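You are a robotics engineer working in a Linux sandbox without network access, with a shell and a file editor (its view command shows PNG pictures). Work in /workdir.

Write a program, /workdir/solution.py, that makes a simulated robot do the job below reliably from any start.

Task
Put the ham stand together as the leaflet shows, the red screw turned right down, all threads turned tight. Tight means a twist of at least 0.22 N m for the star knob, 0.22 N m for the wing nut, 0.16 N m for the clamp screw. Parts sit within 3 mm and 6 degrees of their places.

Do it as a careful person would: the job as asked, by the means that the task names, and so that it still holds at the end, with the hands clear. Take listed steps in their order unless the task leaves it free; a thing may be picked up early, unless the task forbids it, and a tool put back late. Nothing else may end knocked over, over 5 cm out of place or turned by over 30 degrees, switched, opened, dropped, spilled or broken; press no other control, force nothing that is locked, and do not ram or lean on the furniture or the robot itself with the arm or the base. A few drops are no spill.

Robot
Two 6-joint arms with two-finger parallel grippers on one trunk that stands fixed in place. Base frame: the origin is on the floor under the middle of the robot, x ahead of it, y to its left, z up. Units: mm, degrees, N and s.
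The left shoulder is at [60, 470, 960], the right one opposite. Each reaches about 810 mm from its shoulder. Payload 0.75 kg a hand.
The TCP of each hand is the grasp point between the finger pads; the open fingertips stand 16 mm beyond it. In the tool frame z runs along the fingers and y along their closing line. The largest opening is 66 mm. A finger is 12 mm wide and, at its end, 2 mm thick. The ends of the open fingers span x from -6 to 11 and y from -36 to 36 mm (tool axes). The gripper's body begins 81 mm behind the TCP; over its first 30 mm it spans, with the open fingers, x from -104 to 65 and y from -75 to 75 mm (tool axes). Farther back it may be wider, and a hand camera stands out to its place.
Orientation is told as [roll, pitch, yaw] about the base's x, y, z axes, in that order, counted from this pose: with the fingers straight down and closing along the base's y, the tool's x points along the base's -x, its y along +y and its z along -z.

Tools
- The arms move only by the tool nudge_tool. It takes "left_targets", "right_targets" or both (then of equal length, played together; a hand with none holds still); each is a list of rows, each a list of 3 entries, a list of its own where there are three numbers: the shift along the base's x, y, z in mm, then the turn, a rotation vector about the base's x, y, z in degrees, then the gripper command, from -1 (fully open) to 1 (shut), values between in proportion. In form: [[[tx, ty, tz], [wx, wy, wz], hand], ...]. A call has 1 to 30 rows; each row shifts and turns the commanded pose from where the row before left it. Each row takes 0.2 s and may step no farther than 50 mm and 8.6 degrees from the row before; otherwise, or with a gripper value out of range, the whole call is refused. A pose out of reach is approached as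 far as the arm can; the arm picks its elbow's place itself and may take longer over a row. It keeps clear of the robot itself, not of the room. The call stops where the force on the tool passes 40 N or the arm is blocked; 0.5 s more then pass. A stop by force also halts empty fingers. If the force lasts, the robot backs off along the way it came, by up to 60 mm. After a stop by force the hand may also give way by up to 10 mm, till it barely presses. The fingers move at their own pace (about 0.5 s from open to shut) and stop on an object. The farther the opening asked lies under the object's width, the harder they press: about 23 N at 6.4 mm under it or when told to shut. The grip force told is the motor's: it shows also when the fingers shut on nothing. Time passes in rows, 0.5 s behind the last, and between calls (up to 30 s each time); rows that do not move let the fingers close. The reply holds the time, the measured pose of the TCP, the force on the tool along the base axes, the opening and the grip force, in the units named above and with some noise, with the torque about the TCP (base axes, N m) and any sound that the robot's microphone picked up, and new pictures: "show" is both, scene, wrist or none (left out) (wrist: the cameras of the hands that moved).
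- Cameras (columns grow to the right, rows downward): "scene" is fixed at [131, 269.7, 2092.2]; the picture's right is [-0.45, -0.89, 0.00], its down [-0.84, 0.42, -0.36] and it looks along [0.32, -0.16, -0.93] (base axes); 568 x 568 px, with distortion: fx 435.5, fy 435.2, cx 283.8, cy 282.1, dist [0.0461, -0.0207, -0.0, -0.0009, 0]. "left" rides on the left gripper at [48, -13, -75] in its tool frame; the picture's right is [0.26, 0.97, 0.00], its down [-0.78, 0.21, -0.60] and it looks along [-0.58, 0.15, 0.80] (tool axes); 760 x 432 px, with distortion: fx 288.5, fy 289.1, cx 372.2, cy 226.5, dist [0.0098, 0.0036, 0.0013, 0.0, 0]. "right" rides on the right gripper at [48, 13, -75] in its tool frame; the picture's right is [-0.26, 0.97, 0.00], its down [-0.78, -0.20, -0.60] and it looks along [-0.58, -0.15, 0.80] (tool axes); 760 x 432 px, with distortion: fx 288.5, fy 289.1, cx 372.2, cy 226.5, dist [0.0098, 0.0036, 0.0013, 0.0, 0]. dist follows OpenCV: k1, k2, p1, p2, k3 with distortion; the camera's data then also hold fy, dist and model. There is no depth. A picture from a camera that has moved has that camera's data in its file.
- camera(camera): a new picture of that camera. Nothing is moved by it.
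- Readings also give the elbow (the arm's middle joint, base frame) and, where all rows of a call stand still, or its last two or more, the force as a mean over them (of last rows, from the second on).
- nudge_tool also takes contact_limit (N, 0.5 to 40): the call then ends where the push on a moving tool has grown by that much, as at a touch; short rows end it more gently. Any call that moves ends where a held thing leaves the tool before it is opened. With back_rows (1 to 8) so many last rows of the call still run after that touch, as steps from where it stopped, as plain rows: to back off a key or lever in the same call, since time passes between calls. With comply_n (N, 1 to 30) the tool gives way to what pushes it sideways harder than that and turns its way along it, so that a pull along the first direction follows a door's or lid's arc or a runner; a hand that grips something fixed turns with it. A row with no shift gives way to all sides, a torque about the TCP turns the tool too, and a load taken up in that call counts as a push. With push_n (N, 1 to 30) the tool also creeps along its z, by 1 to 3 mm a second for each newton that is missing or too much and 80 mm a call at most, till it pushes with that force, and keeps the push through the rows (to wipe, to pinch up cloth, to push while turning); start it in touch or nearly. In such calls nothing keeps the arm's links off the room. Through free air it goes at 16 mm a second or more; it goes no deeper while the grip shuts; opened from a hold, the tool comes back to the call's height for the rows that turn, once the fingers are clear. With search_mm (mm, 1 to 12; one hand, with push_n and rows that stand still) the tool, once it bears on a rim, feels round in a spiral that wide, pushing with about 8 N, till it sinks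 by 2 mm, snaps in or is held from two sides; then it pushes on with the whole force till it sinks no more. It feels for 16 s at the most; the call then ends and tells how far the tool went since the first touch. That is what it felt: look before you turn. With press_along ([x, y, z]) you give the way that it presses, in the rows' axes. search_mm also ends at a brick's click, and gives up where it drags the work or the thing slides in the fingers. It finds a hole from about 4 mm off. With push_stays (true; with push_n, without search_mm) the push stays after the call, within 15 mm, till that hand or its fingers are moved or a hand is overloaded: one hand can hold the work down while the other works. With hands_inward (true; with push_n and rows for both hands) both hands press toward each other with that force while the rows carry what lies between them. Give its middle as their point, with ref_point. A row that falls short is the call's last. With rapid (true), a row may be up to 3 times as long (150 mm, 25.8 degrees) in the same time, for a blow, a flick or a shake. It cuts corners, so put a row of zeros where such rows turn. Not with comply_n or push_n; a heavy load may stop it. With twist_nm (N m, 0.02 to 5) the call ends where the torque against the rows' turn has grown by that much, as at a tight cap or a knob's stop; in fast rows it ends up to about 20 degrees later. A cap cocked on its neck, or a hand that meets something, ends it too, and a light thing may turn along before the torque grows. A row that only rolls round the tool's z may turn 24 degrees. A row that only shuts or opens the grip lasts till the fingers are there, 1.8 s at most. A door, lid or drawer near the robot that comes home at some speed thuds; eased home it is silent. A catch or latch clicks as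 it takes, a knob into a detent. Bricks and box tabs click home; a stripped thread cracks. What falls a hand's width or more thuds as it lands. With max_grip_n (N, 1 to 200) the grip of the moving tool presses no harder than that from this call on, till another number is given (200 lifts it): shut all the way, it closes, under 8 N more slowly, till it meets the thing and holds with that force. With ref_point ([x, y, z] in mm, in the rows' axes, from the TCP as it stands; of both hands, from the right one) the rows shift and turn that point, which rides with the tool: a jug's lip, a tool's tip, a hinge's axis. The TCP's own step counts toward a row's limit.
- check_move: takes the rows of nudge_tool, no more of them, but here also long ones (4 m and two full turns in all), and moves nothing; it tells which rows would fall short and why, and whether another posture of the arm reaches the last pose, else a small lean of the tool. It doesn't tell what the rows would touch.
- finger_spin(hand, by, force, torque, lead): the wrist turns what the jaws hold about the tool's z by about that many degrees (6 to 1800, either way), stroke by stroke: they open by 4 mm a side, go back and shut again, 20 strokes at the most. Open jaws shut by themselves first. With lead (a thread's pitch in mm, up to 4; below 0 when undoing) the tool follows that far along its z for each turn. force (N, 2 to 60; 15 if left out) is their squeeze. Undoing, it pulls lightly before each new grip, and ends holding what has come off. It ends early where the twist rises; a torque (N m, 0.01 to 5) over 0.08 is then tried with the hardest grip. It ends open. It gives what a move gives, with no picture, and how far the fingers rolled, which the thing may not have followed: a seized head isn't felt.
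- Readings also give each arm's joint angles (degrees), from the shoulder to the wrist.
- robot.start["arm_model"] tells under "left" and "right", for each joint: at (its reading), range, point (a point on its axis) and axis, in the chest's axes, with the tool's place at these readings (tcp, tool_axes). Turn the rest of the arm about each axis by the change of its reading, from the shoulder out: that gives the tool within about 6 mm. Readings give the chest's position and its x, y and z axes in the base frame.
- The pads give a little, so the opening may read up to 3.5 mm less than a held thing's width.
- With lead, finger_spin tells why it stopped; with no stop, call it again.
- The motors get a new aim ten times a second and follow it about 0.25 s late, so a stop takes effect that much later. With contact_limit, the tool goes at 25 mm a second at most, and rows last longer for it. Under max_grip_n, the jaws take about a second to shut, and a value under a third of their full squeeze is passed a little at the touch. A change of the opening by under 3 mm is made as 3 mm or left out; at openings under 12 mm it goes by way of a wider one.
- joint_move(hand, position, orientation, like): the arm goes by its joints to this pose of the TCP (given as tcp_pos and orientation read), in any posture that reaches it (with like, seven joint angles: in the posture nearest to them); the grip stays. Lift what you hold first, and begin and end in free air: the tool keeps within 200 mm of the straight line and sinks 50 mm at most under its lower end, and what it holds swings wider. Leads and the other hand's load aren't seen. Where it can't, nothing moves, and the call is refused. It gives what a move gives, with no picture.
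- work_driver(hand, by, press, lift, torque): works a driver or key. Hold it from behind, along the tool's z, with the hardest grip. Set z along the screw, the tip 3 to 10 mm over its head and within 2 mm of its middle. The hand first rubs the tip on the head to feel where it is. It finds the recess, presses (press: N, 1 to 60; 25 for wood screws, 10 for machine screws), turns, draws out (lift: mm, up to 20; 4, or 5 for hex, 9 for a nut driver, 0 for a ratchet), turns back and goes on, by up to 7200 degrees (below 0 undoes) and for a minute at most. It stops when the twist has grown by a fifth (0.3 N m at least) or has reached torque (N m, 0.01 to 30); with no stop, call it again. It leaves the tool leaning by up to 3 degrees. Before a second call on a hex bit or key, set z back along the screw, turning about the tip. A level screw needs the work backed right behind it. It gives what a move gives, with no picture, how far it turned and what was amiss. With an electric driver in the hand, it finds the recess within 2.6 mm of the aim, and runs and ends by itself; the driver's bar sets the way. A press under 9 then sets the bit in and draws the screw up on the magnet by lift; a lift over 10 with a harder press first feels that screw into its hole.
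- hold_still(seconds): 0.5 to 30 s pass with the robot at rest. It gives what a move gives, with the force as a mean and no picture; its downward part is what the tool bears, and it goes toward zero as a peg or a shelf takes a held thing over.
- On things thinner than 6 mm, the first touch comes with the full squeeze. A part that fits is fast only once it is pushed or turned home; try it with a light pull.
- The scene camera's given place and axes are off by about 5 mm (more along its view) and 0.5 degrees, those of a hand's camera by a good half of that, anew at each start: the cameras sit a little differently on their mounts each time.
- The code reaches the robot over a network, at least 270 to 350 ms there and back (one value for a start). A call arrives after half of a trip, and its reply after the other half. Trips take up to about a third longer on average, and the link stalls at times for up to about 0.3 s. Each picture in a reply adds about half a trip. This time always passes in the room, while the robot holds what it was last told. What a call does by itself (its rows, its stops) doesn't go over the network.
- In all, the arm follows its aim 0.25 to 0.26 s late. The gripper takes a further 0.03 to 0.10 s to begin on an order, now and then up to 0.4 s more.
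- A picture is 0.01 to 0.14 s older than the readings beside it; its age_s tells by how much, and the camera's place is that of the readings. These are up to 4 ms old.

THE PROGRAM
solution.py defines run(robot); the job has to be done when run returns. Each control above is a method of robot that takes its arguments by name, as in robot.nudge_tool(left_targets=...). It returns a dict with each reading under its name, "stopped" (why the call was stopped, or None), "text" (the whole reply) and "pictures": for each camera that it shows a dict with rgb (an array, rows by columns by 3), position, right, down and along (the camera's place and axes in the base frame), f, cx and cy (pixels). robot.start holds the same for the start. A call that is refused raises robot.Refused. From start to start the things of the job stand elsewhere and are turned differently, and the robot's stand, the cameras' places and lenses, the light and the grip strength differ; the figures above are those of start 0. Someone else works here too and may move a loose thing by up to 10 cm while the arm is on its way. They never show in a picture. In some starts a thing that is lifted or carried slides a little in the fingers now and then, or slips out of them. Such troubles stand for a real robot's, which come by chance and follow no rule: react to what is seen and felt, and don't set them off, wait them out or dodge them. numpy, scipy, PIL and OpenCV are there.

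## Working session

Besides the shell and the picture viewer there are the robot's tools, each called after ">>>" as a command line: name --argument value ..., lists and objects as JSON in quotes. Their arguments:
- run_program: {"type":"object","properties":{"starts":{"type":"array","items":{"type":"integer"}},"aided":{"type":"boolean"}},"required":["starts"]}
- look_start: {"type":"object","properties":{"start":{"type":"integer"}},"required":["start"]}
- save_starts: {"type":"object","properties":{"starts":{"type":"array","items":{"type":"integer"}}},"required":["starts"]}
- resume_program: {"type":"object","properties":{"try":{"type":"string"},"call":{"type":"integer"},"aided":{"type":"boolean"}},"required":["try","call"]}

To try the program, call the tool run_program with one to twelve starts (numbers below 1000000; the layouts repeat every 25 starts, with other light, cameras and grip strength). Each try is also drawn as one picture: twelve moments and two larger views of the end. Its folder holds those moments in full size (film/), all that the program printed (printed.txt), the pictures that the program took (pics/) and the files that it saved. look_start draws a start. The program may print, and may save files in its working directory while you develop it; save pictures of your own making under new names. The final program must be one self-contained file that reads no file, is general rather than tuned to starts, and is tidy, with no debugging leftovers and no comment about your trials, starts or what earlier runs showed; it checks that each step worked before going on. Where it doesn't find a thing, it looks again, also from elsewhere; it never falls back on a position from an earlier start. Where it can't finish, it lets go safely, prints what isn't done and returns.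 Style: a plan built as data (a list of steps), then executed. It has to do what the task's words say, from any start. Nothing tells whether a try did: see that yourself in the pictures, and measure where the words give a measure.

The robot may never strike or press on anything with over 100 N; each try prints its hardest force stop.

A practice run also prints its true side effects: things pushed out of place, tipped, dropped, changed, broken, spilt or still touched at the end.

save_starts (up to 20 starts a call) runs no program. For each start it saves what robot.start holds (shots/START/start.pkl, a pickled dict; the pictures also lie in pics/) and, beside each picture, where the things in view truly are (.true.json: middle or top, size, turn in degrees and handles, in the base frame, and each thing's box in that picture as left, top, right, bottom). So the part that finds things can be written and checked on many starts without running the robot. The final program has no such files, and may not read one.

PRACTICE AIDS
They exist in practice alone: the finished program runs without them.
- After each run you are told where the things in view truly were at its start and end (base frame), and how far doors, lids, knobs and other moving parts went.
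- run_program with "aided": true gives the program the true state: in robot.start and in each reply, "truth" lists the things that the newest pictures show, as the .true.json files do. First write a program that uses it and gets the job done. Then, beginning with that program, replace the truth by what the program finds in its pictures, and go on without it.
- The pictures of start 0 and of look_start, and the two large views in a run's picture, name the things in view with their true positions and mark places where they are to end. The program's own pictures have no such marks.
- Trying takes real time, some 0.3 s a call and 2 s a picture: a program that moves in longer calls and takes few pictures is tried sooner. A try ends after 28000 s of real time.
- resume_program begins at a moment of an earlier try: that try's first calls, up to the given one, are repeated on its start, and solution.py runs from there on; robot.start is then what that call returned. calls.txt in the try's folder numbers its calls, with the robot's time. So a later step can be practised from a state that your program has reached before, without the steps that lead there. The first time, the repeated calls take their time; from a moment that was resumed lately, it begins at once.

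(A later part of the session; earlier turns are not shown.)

```bash
cd /workdir; cut -c1-170 runs/016_start8/log.txt | tail -n +151 | grep -v "thread v" | head -n 90; grep -v "thread v\|stroke" runs/016_start10/log.txt | cut -c1-170 | head -n 90
```

```text
[467 955]   stroke 51 357->326 False open 14.20 M [-0.01 -0.02  0.26] F [-6.4 -6.3  0.1]
[473 966]   stroke 52 400->326 False open 14.20 M [ 0.01 -0.07  0.34] F [-5.9 -7.2 -0.3]
[478 977]   stroke 53 400->326 False open 14.20 M [ 0.05 -0.03  0.29] F [-6.1 -6.2  0.3]
[482 986]   stroke 54 377->326 False open 14.20 M [ 0.06 -0.04  0.33] F [-5.3 -6.  -0.9]
[484 992] FAILED GiveUp('DEV time cap')  ['run', 'do', 'tighten', 'watch', 'look', 'f']
[486 999] CHECKPOINT next [2] cpu 84 mem 354
[486 999] STEP 2 near wing nut
[490 1010]   board [-0.4  0.1 -0.4] yaw -0.05
[492 1017]   locate v126 True moved 1.9 0.73/0.75 truth-0.7+0.5-0.9 tilt 89/90
[494 1023]   locate v127 True moved 2.7 0.59/0.78 truth+1.1-0.5+0.5 tilt 89/91
[494 1023]   pick right at [-118. -331.    7.] cost 16.4 pinch 1 tilt 45 hold (8.4 14.6 5.0|-30 -110 110)
[509 1041]   hold v128 open 9.6/10.0 shift(tool) [-0.2 -0.5  1. ] [-0. 23.  0.] 0.82/0.83 truth-0.2+0.3+2.0 tilt 89/92
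[511 1045]   hold v129 open 9.6/10.0 shift(tool) [-0.3  0.2  0. ] [-0. -1.  0.] 0.66/0.80 truth-0.2-0.4+1.6 tilt 29/32
[511 1045]   put down (-73.8 -269.8 13.2|23 28 97) fall 0.00 cost 13.9
[513 1050]   let go at (-73.6 -269.2 10.8|23 28 97) F [-0.1 -1.1  4.1]
[518 1058]   locate v130 True moved 6.9 0.62/0.80 truth+1.1-1.0+0.0 tilt 0/0
[520 1064]   locate v131 True moved 0.8 0.57/0.75 truth+0.6-0.5+0.1 tilt 0/0
[524 1072]   locate v133 True moved 1.4 0.62/0.74 truth+0.7+0.0+0.7 tilt 0/0
[524 1072]    ! near wing nut: a pin beside it seems to have been moved
[526 1076]   locate v134 True moved 0.7 0.77/0.81 truth+0.8-0.4-0.1 tilt 0/0
[528 1083]   locate v135 True moved 1.0 0.61/0.71 truth+0.5-0.5+0.3 tilt 0/0
[528 1083]   pick right at [ -75. -271.   18.] cost 4.9 pinch 0 tilt 0 hold (2.5 0.0 19.0|0 180 0)
[539 1097]   hold v136 open 14.8/16.0 shift(tool) [-0.4  0.1 -0. ] [-0.  0. -0.] 0.78/0.75 truth+0.4+0.0+0.6 tilt 0/0
[542 1110]   hold v137 open 14.8/16.0 shift(tool) [ 0.4 -0.1  0. ] [-0. -0. -0.] 0.54/0.69 truth+0.6-0.1-0.0 tilt 0/0
[542 1110]   put down (-75.0 -270.0 8.0|0 0 140) fall 6.00 cost 13.3
[544 1114]   let go at (-76.3 -269.3 12.9|-0 0 140) F [ 1.6 -0.6  1.3]
[549 1121]   locate v138 True moved 1.7 0.83/0.79 truth+0.6+0.1+0.6 tilt 0/3
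[552 1131]   locate v139 True moved 0.9 0.58/0.69 truth+0.4+0.4+0.0 tilt 0/3
[552 1131]   pick right at [ -75. -269.   18.] cost 4.9 pinch 0 tilt 3 hold (2.5 0.0 19.0|0 180 0)
[564 1146]   hold v140 open 15.1/16.0 shift(tool) [ 0.1 -0.1 -0.2] [-0. -0.  0.] 0.77/0.77 truth+0.1+0.2-0.1 tilt 0/2
[567 1155]   hold v141 open 15.1/16.0 shift(tool) [ 0.4 -0.1 -0.1] [-0. -0. -0.] 0.69/0.78 truth+0.3-0.7-0.3 tilt 2/0
[567 1155]   board [-0.6  0.  -0.4] yaw -0.10
[570 1161]   enter True calls 3 tilt 1 off (-0.1 -0.4 -4.1|0 0 0) F [2.2 1.  9.2]
[571 1161]   hold v142 open 14.8/16.0 shift(tool) [-0.1  0.1  0.4] [0. 0. 0.] 0.55/0.75 truth+0.6-1.3-0.0 tilt 0/1
[572 1167]   let go at (-44.4 -145.4 47.7|-0 0 1) F [2.7 2.5 0. ]
[579 1178]   confirm v144 True 0.69/0.82 (0.6 -0.1 7.5|1 0 -1) truth+0.8-1.1+0.0 tilt 0/0
[579 1178]   turning right tilt 18 425.00 130 h 7.5
[583 1191]   stroke 1 385->296 False open 13.90 M [ 0.   -0.07  0.1 ] F [-4.3 -3.8  1.2]
[590 1204]   stroke 2 374->295 False open 38.30 M [-0.01 -0.07  0.12] F [-5.1 -6.9 -2.1]
[595 1215]   stroke 3 401->295 False open 13.90 M [-0.02 -0.06  0.15] F [-9.5 -9.   0.5]
[605 1231]   stroke 4 373->295 False open 38.60 M [-0.04 -0.01  0.12] F [-5.6 -6.5  0.6]
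[611 1244]   stroke 5 401->295 False open 14.20 M [ 0.04 -0.11  0.08] F [-7.7 -7.2 -0.1]
[615 1253]   stroke 6 372->295 False open 38.60 M [ 0.06 -0.14  0.11] F [-4.1 -4.2 -0.7]
[618 1262]   stroke 7 402->296 False open 13.90 M [ 0.02 -0.1   0.11] F [-3.2 -2.9 -0.6]
[622 1272]   stroke 8 374->295 False open 38.30 M [-0.02 -0.1   0.07] F [-4.3 -5.4  0. ]
[625 1281]   stroke 9 401->296 False open 13.90 M [ 0.03 -0.1   0.14] F [-5.7 -5.6  0.4]
[629 1291]   stroke 10 374->296 False open 38.60 M [ 0.07 -0.28  0.13] F [-5.1 -6.   0.7]
[635 1304]   stroke 11 402->296 False open 14.20 M [ 0.02 -0.12  0.1 ] F [-5.6 -5.2 -0.3]
[639 1313]   stroke 12 374->295 False open 38.60 M [ 0.1  -0.3   0.12] F [-4.7 -6.1  0.3]
[644 1325]   stroke 13 401->296 False open 13.90 M [ 0.01 -0.13  0.1 ] F [-5.7 -6.7  0.1]
[649 1335]   stroke 14 374->295 False open 38.60 M [ 0.07 -0.25  0.11] F [-4.2 -5.8  0.7]
[652 1345]   stroke 15 401->296 False open 13.90 M [-0.02 -0.14  0.14] F [-3.6 -3.9  0.6]
[655 1353]   stroke 16 373->296 False open 38.60 M [ 0.05 -0.2   0.1 ] F [-4.2 -6.   0.8]
[663 1369]   stroke 17 402->295 False open 14.20 M [ 0.04 -0.1   0.1 ] F [-4.7 -7.1  0.1]
[668 1379]   stroke 18 373->295 False open 38.60 M [ 0.01 -0.09  0.1 ] F [-7.5 -7.9 -0.2]
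[672 1390]   stroke 19 402->295 False open 14.20 M [0.08 0.02 0.07] F [-4.4 -4.4  0. ]
[675 1398]   stroke 20 372->296 False open 38.60 M [ 0.07 -0.22  0.08] F [-5.4 -5.3  0.6]
[679 1408]   stroke 21 402->295 False open 14.20 M [ 0.07 -0.08  0.11] F [-4.3 -4.6 -0.5]
[682 1417]   stroke 22 373->295 False open 38.60 M [-0.08 -0.05  0.07] F [-5.6 -6.6 -0.7]
[687 1429]   stroke 23 402->296 False open 14.80 M [ 0.03 -0.01  0.22] F [-4.  -4.7  0.7]
[693 1442]   stroke 24 391->330 False open 10.10 M [-0.01  0.07 -0.07] F [1.7 0.9 1.4]
[697 1451]   stroke 25 425->373 True open 38.90 M [ 0.02  0.1  -0.3 ] F [0.  0.9 4.4]
[701 1460]   stroke 26 385->295 False open 14.50 M [ 0.03 -0.08  0.22] F [-2.9 -5.7  0.6]
[705 1471]   stroke 27 393->294 False open 3.20 M [-0.04  0.01  0.2 ] F [ -8.2 -12.2   1. ]
[709 1480]   stroke 28 398->369 True open 38.60 M [-0.01  0.11 -0.32] F [-0.9  0.   4.7]
[714 1491]   stroke 29 394->343 False open 18.00 M [-0.36  0.23 -0.15] F [ 5.6 -1.7  4.6]
[719 1503]   stroke 30 380->295 False open 14.80 M [ 0.   -0.08  0.18] F [-4.1 -5.5 -3.1]
[726 1515]   stroke 31 392->372 True open 38.90 M [-0.02  0.09 -0.27] F [0.2 0.8 4.4]
[730 1521]   stroke 32 385->369 True open 38.90 M [ 0.02  0.12 -0.34] F [0.6 0.9 3.9]
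[85 222] spot 24 views; odd [('screw', array([  24., -446.,   20.]), ''), ('nut', array([-123., -113.,    8.]), 'truth+2.2-205.9+0.0 tilt 90/93')] missing []
[86 225] CHECKPOINT next [0] cpu 40 mem 312
[86 225] STEP 0 cradle foot on the studs
[93 250]   board [-0.8 -2.1 -0.4] yaw 0.11
[95 254]   locate v41 True moved 2.7 0.96/0.94 truth-0.6+2.6+0.1 tilt 0/0
[97 259]   locate v42 True moved 0.6 0.92/0.95 truth-0.3+2.5+0.4 tilt 0/0
[97 259]   pick right at [  -2. -313.   29.] cost 0.2 pinch 0 tilt 45 hold (-2.5 0.0 26.0|0 135 0)
[113 279]   hold v43 open 23.6/24.0 shift(tool) [-0.4  0.   0.3] [ 0. -0.  0.] 0.86/0.74 truth-0.4+1.7+0.1 tilt 1/2
[115 285]   hold v44 open 23.6/24.0 shift(tool) [0.4 0.3 1.1] [-0. -0.  0.] 0.78/0.71 truth+0.2-0.2+0.0 tilt 1/0
[115 285]   board [-0.1 -2.1 -0.1] yaw -0.09
[125 300]   enter True calls 10 tilt 45 off (-1.1 1.4 -4.6|-1 -1 0) F [1.7 2.1 0. ]
[127 301]   hold v45 open 23.6/24.0 shift(tool) [0.1 0.3 0.1] [-0.  1.  0.] 0.48/0.71 truth+0.1-0.6-0.0 tilt 1/1
[127 301]   let go at (0.1 -144.4 35.0|0 -1 0) F [ 0.3 -0.7  0.4]
[139 328]   confirm v49 True 0.63/0.92 (1.0 1.8 0.5|-1 -0 1) truth+1.4+2.2+0.3 tilt 0/0
[140 330] CHECKPOINT next [1] cpu 44 mem 312
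[140 330] STEP 1 far wing nut
[144 336]   board [-0.6 -0.5 -0.2] yaw -0.05
[146 348]   locate v52 True moved 3.5 0.83/0.82 truth+4.2-206.3-0.6 tilt 90/90
[149 359]   locate v53 True moved 3.3 0.57/0.78 truth+2.7-205.3+0.2 tilt 90/86
[149 359]   pick right at [-124. -114.    8.] cost 19.9 pinch 1 tilt 19 hold (2.5 17.5 5.0|-0 127 -127)
[168 382]   hold v54 open 9.7/10.0 shift(tool) [2.1 0.1 0.8] [0. 0. 0.] 0.73/0.81 truth+0.9-207.0-30.8 tilt 90/86
[170 388]   hold v55 open 9.7/10.0 shift(tool) [0.3 0.2 0.3] [ 0. -0.  0.] 0.55/0.78 truth-49.8-49.6-36.6 tilt 90/32
[170 388]   put down (-73.8 -270.2 13.2|27 22 78) fall 0.00 cost 17.8
[172 392]   let go at (-73.5 -270.1 11.9|26 22 78) F [ 1.1 -1.   4.2]
[177 401]   locate v56 True moved 4.3 0.62/0.83 truth-43.6-50.0-11.3 tilt 90/6
[179 407]   locate v57 True moved 4.1 0.51/0.77 truth-45.6-48.8-9.7 tilt 90/0
[179 407]   pick right at [ -75. -270.   18.] cost 8.6 pinch 0 tilt 22 hold (7.1 0.0 17.1|-0 -158 -0)
[196 428]   hold v58 open 15.0/16.0 shift(tool) [-1.2  0.7 -0.4] [-0. -0.  0.] 0.91/0.82 truth-42.6-44.7-34.6 tilt 90/2
[199 442]   hold v59 open 15.0/16.0 shift(tool) [ 0.3  0.1 -0.2] [-0.  0. -0.] 0.65/0.81 truth-165.7-172.6-79.5 tilt 90/1
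[199 442]   board [ 0.7 -1.  -1.4] yaw -0.03
[205 452]   enter True calls 6 tilt 23 off (0.4 0.6 -2.9|-1 -0 -0) F [ 1.2  2.7 -2.1]
[206 452]   hold v60 open 15.0/16.0 shift(tool) [-0.1  0.1 -0.1] [ 0.  0. -1.] 0.73/0.77 truth-165.4-172.1-50.3 tilt 90/1
[207 454]   let go at (44.8 -146.4 48.2|-1 -1 172) F [-4.3 -7.4 -3. ]
[214 466]   confirm v62 True 0.87/0.89 (0.2 -0.8 12.1|0 0 176) truth-165.6-173.0-53.3 tilt 90/0
[214 466]   turning right tilt 30 210.00 45 h 12.1
[453 867]    ! far wing nut: it is not to be seen on its thread
[461 884]   locate v114 True moved 39.2 0.43/0.74 truth-161.3-154.2-39.0 tilt 90/141
[461 884]   confirm v114 False 0.43/0.74 (1.8 -17.9 15.3|141 -60 -47) truth-161.3-154.2-39.0 tilt 90/141
[463 889]   locate v115 True moved 3.7 0.63/0.70 truth-160.5-154.3-37.8 tilt 90/134
[465 896]   locate v116 True moved 3.4 0.46/0.69 truth-160.2-153.8-39.1 tilt 90/132
[465 896]   pick right at [  39. -165.   47.] cost 67.2 pinch 1 tilt 42 hold (-7.1 15.6 5.0|89 18 18)
[476 911]   hold v117 open 9.5/10.0 shift(tool) [0.7 0.6 0.5] [-0.  0.  0.] 0.65/0.84 truth-160.3-151.6-64.8 tilt 90/131
[478 920]   hold v118 open 9.5/10.0 shift(tool) [0.2 0.3 0. ] [-0.  0.  0.] 0.76/0.85 truth-26.1-151.3-37.2 tilt 90/30
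[478 920]   put down (-96.9 -170.0 12.0|18 26 66) fall 6.00 cost 67.7
[480 923]   let go at (-97.0 -170.2 17.8|18 26 66) F [-0.4  0.5  2. ]
[489 943]   locate v121 True moved 43.5 0.30/0.71 truth-7.2-149.4-2.4 tilt 90/107
[489 943]    ! far wing nut: there is no way to take hold of the part
[491 948]   locate v122 True moved 5.8 0.71/0.79 truth-6.5-150.7-0.3 tilt 90/91
[493 954]   locate v123 True moved 3.7 0.51/0.78 truth-8.3-150.1+0.3 tilt 90/97
[496 964]   locate v124 True moved 2.0 0.46/0.72 truth-8.6-149.7+0.3 tilt 90/95
[496 964]   pick right at [-112. -169.    8.] cost 63.0 pinch 1 tilt 7 hold (-0.8 17.7 5.0|-16 119 -119)
[515 988]   hold v125 open 9.7/10.0 shift(tool) [-0.7  0.3 -0. ] [ 0. -1.  0.] 0.76/0.83 truth-9.1-151.0-27.4 tilt 90/96
[518 999]   hold v126 open 9.5/10.0 shift(tool) [1.  0.2 0.8] [ 0. -1.  0.] 0.76/0.81 truth-121.0-262.1-64.0 tilt 90/30
[518 999]   put down (-4.9 -55.0 37.0|20 25 74) fall 6.00 cost 67.2
[520 1003]   let go at (-4.6 -53.4 43.0|20 25 74) F [ 1.  -0.2  1.4]
[529 1030] FAILED GiveUp('DEV time cap')  ['run', 'do', 'take', 'approach', 'looks_at', 'look_at', 'look', 'f']
[532 1043] CHECKPOINT next [2] cpu 87 mem 345
[532 1043] STEP 2 near wing nut
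[537 1057]   board [0. 0. 0.] yaw 0.00
[539 1069]   locate v130 True moved 2.9 0.73/0.77 truth-0.5+1.7+1.2 tilt 90/86
[541 1077]   locate v131 True moved 2.4 0.54/0.77 truth-0.5+1.3+0.1 tilt 90/90
[541 1077]   pick right at [-121. -320.    8.] cost 26.0 pinch 1 tilt 13 hold (-7.1 15.6 5.0|89 18 18)
[556 1096]   hold v132 open 9.5/10.0 shift(tool) [-2.1  1.  -2.2] [-13.  -0.  -5.] 0.88/0.86 truth+0.5+1.5-1.2 tilt 102/89
[558 1104]   hold v133 open 9.5/10.0 shift(tool) [-0.7  0.1 -0. ] [-0.  0.  0.] 0.75/0.79 truth+0.0-1.3-3.3 tilt 38/26
[558 1104]   put down (-74.2 -390.0 12.5|14 24 59) fall 0.00 cost 14.3
[560 1108]   let go at (-72.7 -389.1 13.7|13 23 59) F [-2.7 -2.6  8.6]
[565 1118]   locate v134 True moved 3.7 0.79/0.83 truth-0.9+2.5-0.2 tilt 0/3
[567 1125]   locate v135 True moved 1.9 0.53/0.76 truth+0.1+2.0+0.5 tilt 0/0
[567 1125]   pick right at [ -77. -392.   18.] cost 5.5 pinch 0 tilt 8 hold (4.1 0.0 18.6|-0 -173 -0)
[582 1144]   hold v136 open 15.0/16.0 shift(tool) [-0.2  0.2 -0.2] [-0. -0.  0.] 0.75/0.82 truth+0.3+1.9+0.3 tilt 1/0
[584 1151]   hold v137 open 14.8/16.0 shift(tool) [-0.7  0.9  1.5] [-3.  0.  6.] 0.78/0.71 truth+0.7+1.4+2.6 tilt 0/2
[584 1151]   board [0. 0. 0.] yaw 0.00
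[597 1171]   enter True calls 13 tilt 8 off (0.8 -0.1 -2.0|-0 0 0) F [-0.9  1.8  9.9]
[598 1171]   hold v138 open 14.8/16.0 shift(tool) [-0.1 -0.1 -0.4] [-0.  0.  0.] 0.75/0.69 truth+0.0+1.1+1.8 tilt 3/0
[599 1175]   let go at (-48.4 -143.0 49.7|0 -0 129) F [-5.  -6.4 -2.1]
[610 1195]   locate v142 True moved 10.2 0.48/0.67 truth+0.7-0.6-0.1 tilt 0/3
[610 1195]   confirm v142 False 0.48/0.67 (-2.7 4.3 0.3|-2 -1 -53) truth+0.7-0.6-0.1 tilt 0/3
[612 1199]   locate v143 True moved 2.3 0.74/0.81 truth+1.9-1.0-1.2 tilt 0/0
[614 1205]   locate v144 True moved 7.4 0.63/0.66 truth-2.7-1.9+2.8 tilt 0/5
[618 1214]   locate v146 True moved 15.0 0.57/0.60 truth-3.3+0.4-0.1 tilt 0/180
[618 1214]    ! near wing nut: a pin beside it seems to have been moved
[624 1226]   locate v149 True moved 8.9 0.44/0.74 truth+0.4-0.6-1.6 tilt 0/7
[624 1226]    ! near wing nut: there is no way to take hold of the part
[626 1231]   locate v150 True moved 3.4 0.75/0.85 truth+2.2-1.3-2.3 tilt 0/3
[628 1237]   locate v151 True moved 6.6 0.70/0.71 truth-2.4-4.1+0.1 tilt 0/0
[634 1259]   locate v153 True moved 38.5 0.42/0.62 truth-65.6-88.9+11.5 tilt 0/125
[634 1259]    ! near wing nut: a nut beside it seems to have been moved
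[637 1274]   locate v154 True moved 6.5 0.72/0.86 truth+0.9+0.5-0.9 tilt 0/4
[639 1280]   locate v155 True moved 4.0 0.68/0.67 truth-0.0-1.6+1.3 tilt 0/0
[639 1280]   pick right at [ -46. -139.   50.] cost 10.4 pinch 0 tilt 15 hold (5.7 0.0 17.9|-0 -165 -0)
```

```bash
cd /workdir; cat v2.py; cat dev.py | head -n 60 | cut -c1-250
```

```text
from label import *
ims=[]; mode=os.environ.get('M','f')
for spec in sys.argv[1:]:
    r,ns=spec.split(':'); run=r if 'start' in r else '%03d_start%s'%(int(r.split('.')[0]),r.split('.')[1]); R=rec(run)
    for n in eval('[%s]'%ns):
        v=shot(run,R,n); d=v.shot; items=[(PARTS[f[0]],f[1]) for f in d['fits']][-1:]; kind=PLAN[d['step']].kind if d['step'] is not None else None
        c=apply(items[0][1],items[0][0].middle) if items else apply(v.tool,[0,0,10]); z=float(os.environ.get('Z',1.5)); sz=(380/z,300/z)
        for it in ([items] if mode=='f' else [[],items] if mode=='b' else [[]]): im=draw(v,it,c,sz,z,1.15); cv2.putText(im,'%s %d %s'%(r,n,d['tag'][:18]),(3,14),0,.5,(255,255,0)); ims.append(im)
        if mode=='n':
            L=cv2.resize(np.argmax([v.labels[l] for l in LABELS[:-1]],0).astype(np.uint8),(760,432),interpolation=0); L[v.covered>0]=128; v.rgb=show(v.rgb,L); ims.append(draw(v,items,c,sz,z,1))
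sheet(ims,4)
import glob,sys
for f in sorted(glob.glob('/workdir/src/*.py'))+['/workdir/dev_log.py']: exec(compile(open(f).read(),f,'exec'))
class Fake:
    def __init__(s,start): s.start=start
def loadrun(run):
    D=pickle.load(open(f'/workdir/runs/{run}/data.pkl','rb')); arms={h:Arm(Fake(D['start']),h) for h in SHOULDERS}; V=[]
    for a in arms.values(): a.base=shifted(a.base,-D['W'])
    for s in D['shots']:
        p=dict(s['pic'],rgb=cv2.imread(f'/workdir/runs/{run}/'+s['file'])[...,::-1].copy())
        if s['side']=='scene': v=View(p,arms['left'],arms['left'].joints,0); v.arm=None
        else: a=arms[s['side']]; a.opening=s['opening']; v=View(p,a,s['joints'],a.opening)
        v.shot=s; V.append(v)
    return D,arms,V
def sheet(ims,cols,k=1,name='view/a.png'):
    ims=[cv2.resize(i,None,fx=k,fy=k,interpolation=cv2.INTER_AREA if k<1 else cv2.INTER_CUBIC) for i in ims]
    while len(ims)%cols: ims.append(np.zeros_like(ims[0]))
    cv2.imwrite('/workdir/'+name,np.vstack([np.hstack(ims[i:i+cols]) for i in range(0,len(ims),cols)])[...,::-1])
def loadcal(run):
    D,arms,V=loadrun(run); out,P=pickle.load(open(f'/workdir/runs/{run}/cal.pkl','rb'))
    for h,a in arms.items(): a.base,a.offsets,a.mount,a.X=out[h]
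    for v,p in zip(V,P): v.pose=p
    return D,arms,V
def rect(v,o,u,w,W,H,k=4,gain=1.2,grid=10):
    a,b=np.meshgrid((np.arange(int(W*k))+.5)/k-W/2,H/2-(np.arange(int(H*k))+.5)/k)
    uv=v.project(np.array(o)+a[...,None]*np.array(u)+b[...,None]*np.array(w)).astype('f')
    im=cv2.remap(v.rgb,uv[...,0],uv[...,1],cv2.INTER_CUBIC); im=(255*np.clip(im/255*gain,0,1)**.8).astype(np.uint8); ov=im.copy()
    for t in range(-900,901,grid) if grid else []:
        X_=int((t+W/2)*k); Y_=int((H/2-t)*k); col=(255,0,0) if t==0 else (0,255,255)
        cv2.line(ov,(X_,0),(X_,im.shape[0]),col,1); cv2.line(ov,(0,Y_),(im.shape[1],Y_),col,1)
    return cv2.addWeighted(im,.75,ov,.25,0)
def grad_border(view,kind,uv,n,is_rim,rg):
    rg=round(float(np.median(rg))*4)/4
    if not hasattr(view,'soft'): view.soft=cv2.GaussianBlur(np.sqrt(view.rgb.astype('f')/255),(0,0),.7)
    d=np.arange(-rg-1,rg+1.01,.25); Q=uv[:,None]+n[:,None]*d[:,None]; tt=np.c_[-n[:,1],n[:,0]][:,None]
    prof=np.mean([cv2.remap(view.soft,(Q+tt*k)[...,0].astype('f'),(Q+tt*k)[...,1].astype('f'),cv2.INTER_CUBIC) for k in (-1.5,0,1.5)],0)
    g=np.linalg.norm(prof[:,4:]-prof[:,:-4],axis=2); d=d[2:-2]; j=(g*np.exp(-.5*(d/rg)**2)).argmax(1); r=np.arange(len(j))
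    for _ in range(4): j=np.clip(j,1,len(d)-2); j=j+np.stack([g[r,j-1],g[r,j],g[r,j+1]]).argmax(0)-1
    return d[j],np.minimum(g[r,j]/.05,1)*(j>0)*(j<len(d)-1)
def draw(v,items,centre=None,sz=(100,100),k=3,gain=1.3):
    c=v.project(np.array(centre,float)) if centre is not None else np.array(sz)/2
    M=np.array([[k,0,(sz[0]/2-c[0])*k],[0,k,(sz[1]/2-c[1])*k]])
    im=cv2.warpAffine(np.clip(v.rgb*gain,0,255).astype(np.uint8),M,(int(sz[0]*k),int(sz[1]*k)),flags=cv2.INTER_CUBIC)
    for sh,T in items:
        o=outline(sh,T,v)
        for u,h in zip(o[1]*k+M[:,2],o[4]): cv2.circle(im,(int(u[0]*8),int(u[1]*8)),7,(255,0,255) if h else (0,255,0),-1,cv2.LINE_AA,3)
    return im
RUNS=sorted(f.split('/')[-2] for f in glob.glob('/workdir/runs/01[0-2]*/data.pkl'))
def loadal(run):
    D,arms,V=loadrun(run); out,P=pickle.load(open(f'/workdir/runs/{run}/cal2.pkl','rb')); D['W']=D['W']+[0,-3,0]
    for h,a in arms.items(): a.base,a.offsets,a.mount,a.X=out[h]
    for v,p in zip(V,P): v.pose=p
    return D,arms,V
def truth_poses(t,W):
    sh=PARTS[KIND[t['name']]]; c=np.array(t['centre'])-W; sz=np.array(t['size']); H=t['foot_top_z'][1]-t['foot_top_z'][0]
    if t['tilt']==0: Rs=[turn([0,0,t['yaw']])]
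    else:
        a=np.radians(np.arange(0,360,1.)); tl=np.radians(t['tilt']); up=np.c_[np.sin(tl)*np.cos(a),np.sin(tl)*np.sin(a),np.cos(tl)+0*a]
        Rs=[]; ok=abs(abs(up)@sz-H); good=np.nonzero(ok<max(1.2,ok.min()+.3))[0]; keep=[]
        for i in sorted(good,key=lambda i:ok[i]):
            if all(angle(up[i],up[j])>5 for j in keep): keep.append(i)
```

```bash
cd /workdir; rm -f view/*.png; Z=2 M=f python v2.py 16.8:70,71,72,105,106,107,108,109,114,116,118,119 ; grep "thread v\|stroke" runs/016_start10/log.txt | cut -c1-130 | head -n 24
```

```text
[217 475]   thread v63 z 12.1->8.9 yaw 176->176 0.92/0.87 truth-165.6-173.0-50.0 tilt 90/0
[220 481]   stroke 1 201->165 False open 13.90 M [-0.03 -0.08  0.1 ] F [-3.1 -6.1  0.4]
[222 484]   thread v64 z 8.8->9.2 yaw 140->141 0.93/0.87 truth-165.6-173.0-50.4 tilt 90/0
[225 489]   stroke 2 210->197 False open 13.90 M [-0.01 -0.07 -0.08] F [-2.1 -1.3  1. ]
[227 491]   thread v65 z 9.2->9.8 yaw 128->172 0.92/0.84 truth-165.6-173.0-51.0 tilt 90/0
[232 499]   stroke 3 196->166 False open 13.90 M [0.06 0.02 0.06] F [-3.4 -5.9  2.8]
[234 501]   thread v66 z 9.7->9.4 yaw 142->142 0.94/0.87 truth-165.6-173.0-50.6 tilt 90/0
[236 506]   stroke 4 210->166 False open 14.30 M [ 0.07 -0.01  0.07] F [-5.7 -7.7 -3.6]
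[238 509]   thread v67 z 9.3->9.4 yaw 98->144 0.98/0.86 truth-165.6-173.0-50.5 tilt 90/0
[240 514]   stroke 5 210->166 False open 14.30 M [-0.08  0.07  0.07] F [-3.6 -5.8 -0.2]
[242 516]   thread v68 z 9.2->10.0 yaw 100->143 0.98/0.87 truth-165.6-173.0-51.2 tilt 90/0
[244 521]   stroke 6 210->166 False open 14.10 M [-0.02  0.    0.02] F [-4.8 -7.1 -0.5]
[246 523]   thread v69 z 9.9->8.8 yaw 98->142 0.96/0.86 truth-165.6-173.0-50.0 tilt 90/0
[248 528]   stroke 7 210->166 False open 14.10 M [-0.05  0.09  0.07] F [-5.2 -6.8 -0.4]
[250 531]   thread v70 z 8.7->8.6 yaw 98->142 0.92/0.86 truth-165.6-173.0-49.8 tilt 90/0
[252 536]   stroke 8 210->166 False open 14.30 M [-0.02  0.    0.06] F [-3.5 -6.  -0.2]
[254 538]   thread v71 z 8.5->8.8 yaw 98->143 0.91/0.86 truth-165.6-173.0-49.9 tilt 90/0
[256 543]   stroke 9 210->166 False open 14.30 M [0.01 0.07 0.03] F [-5.1 -7.7 -0.2]
[258 545]   thread v72 z 8.6->9.3 yaw 99->143 0.94/0.86 truth-165.6-173.0-50.4 tilt 90/0
[260 550]   stroke 10 210->166 False open 14.30 M [0.01 0.04 0.12] F [-3.2 -5.8  0.3]
[262 553]   thread v73 z 9.1->9.1 yaw 99->143 0.92/0.86 truth-165.6-173.0-50.3 tilt 90/0
[264 558]   stroke 11 210->166 False open 14.10 M [ 0.12 -0.01  0.11] F [-3.1 -6.8 -1.6]
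[266 560]   thread v74 z 9.0->8.6 yaw 98->143 0.97/0.87 truth-165.6-173.0-49.8 tilt 90/0
[268 565]   stroke 12 210->165 False open 14.10 M [-0.04  0.01  0.01] F [-1.8 -2.9  0.1]
```

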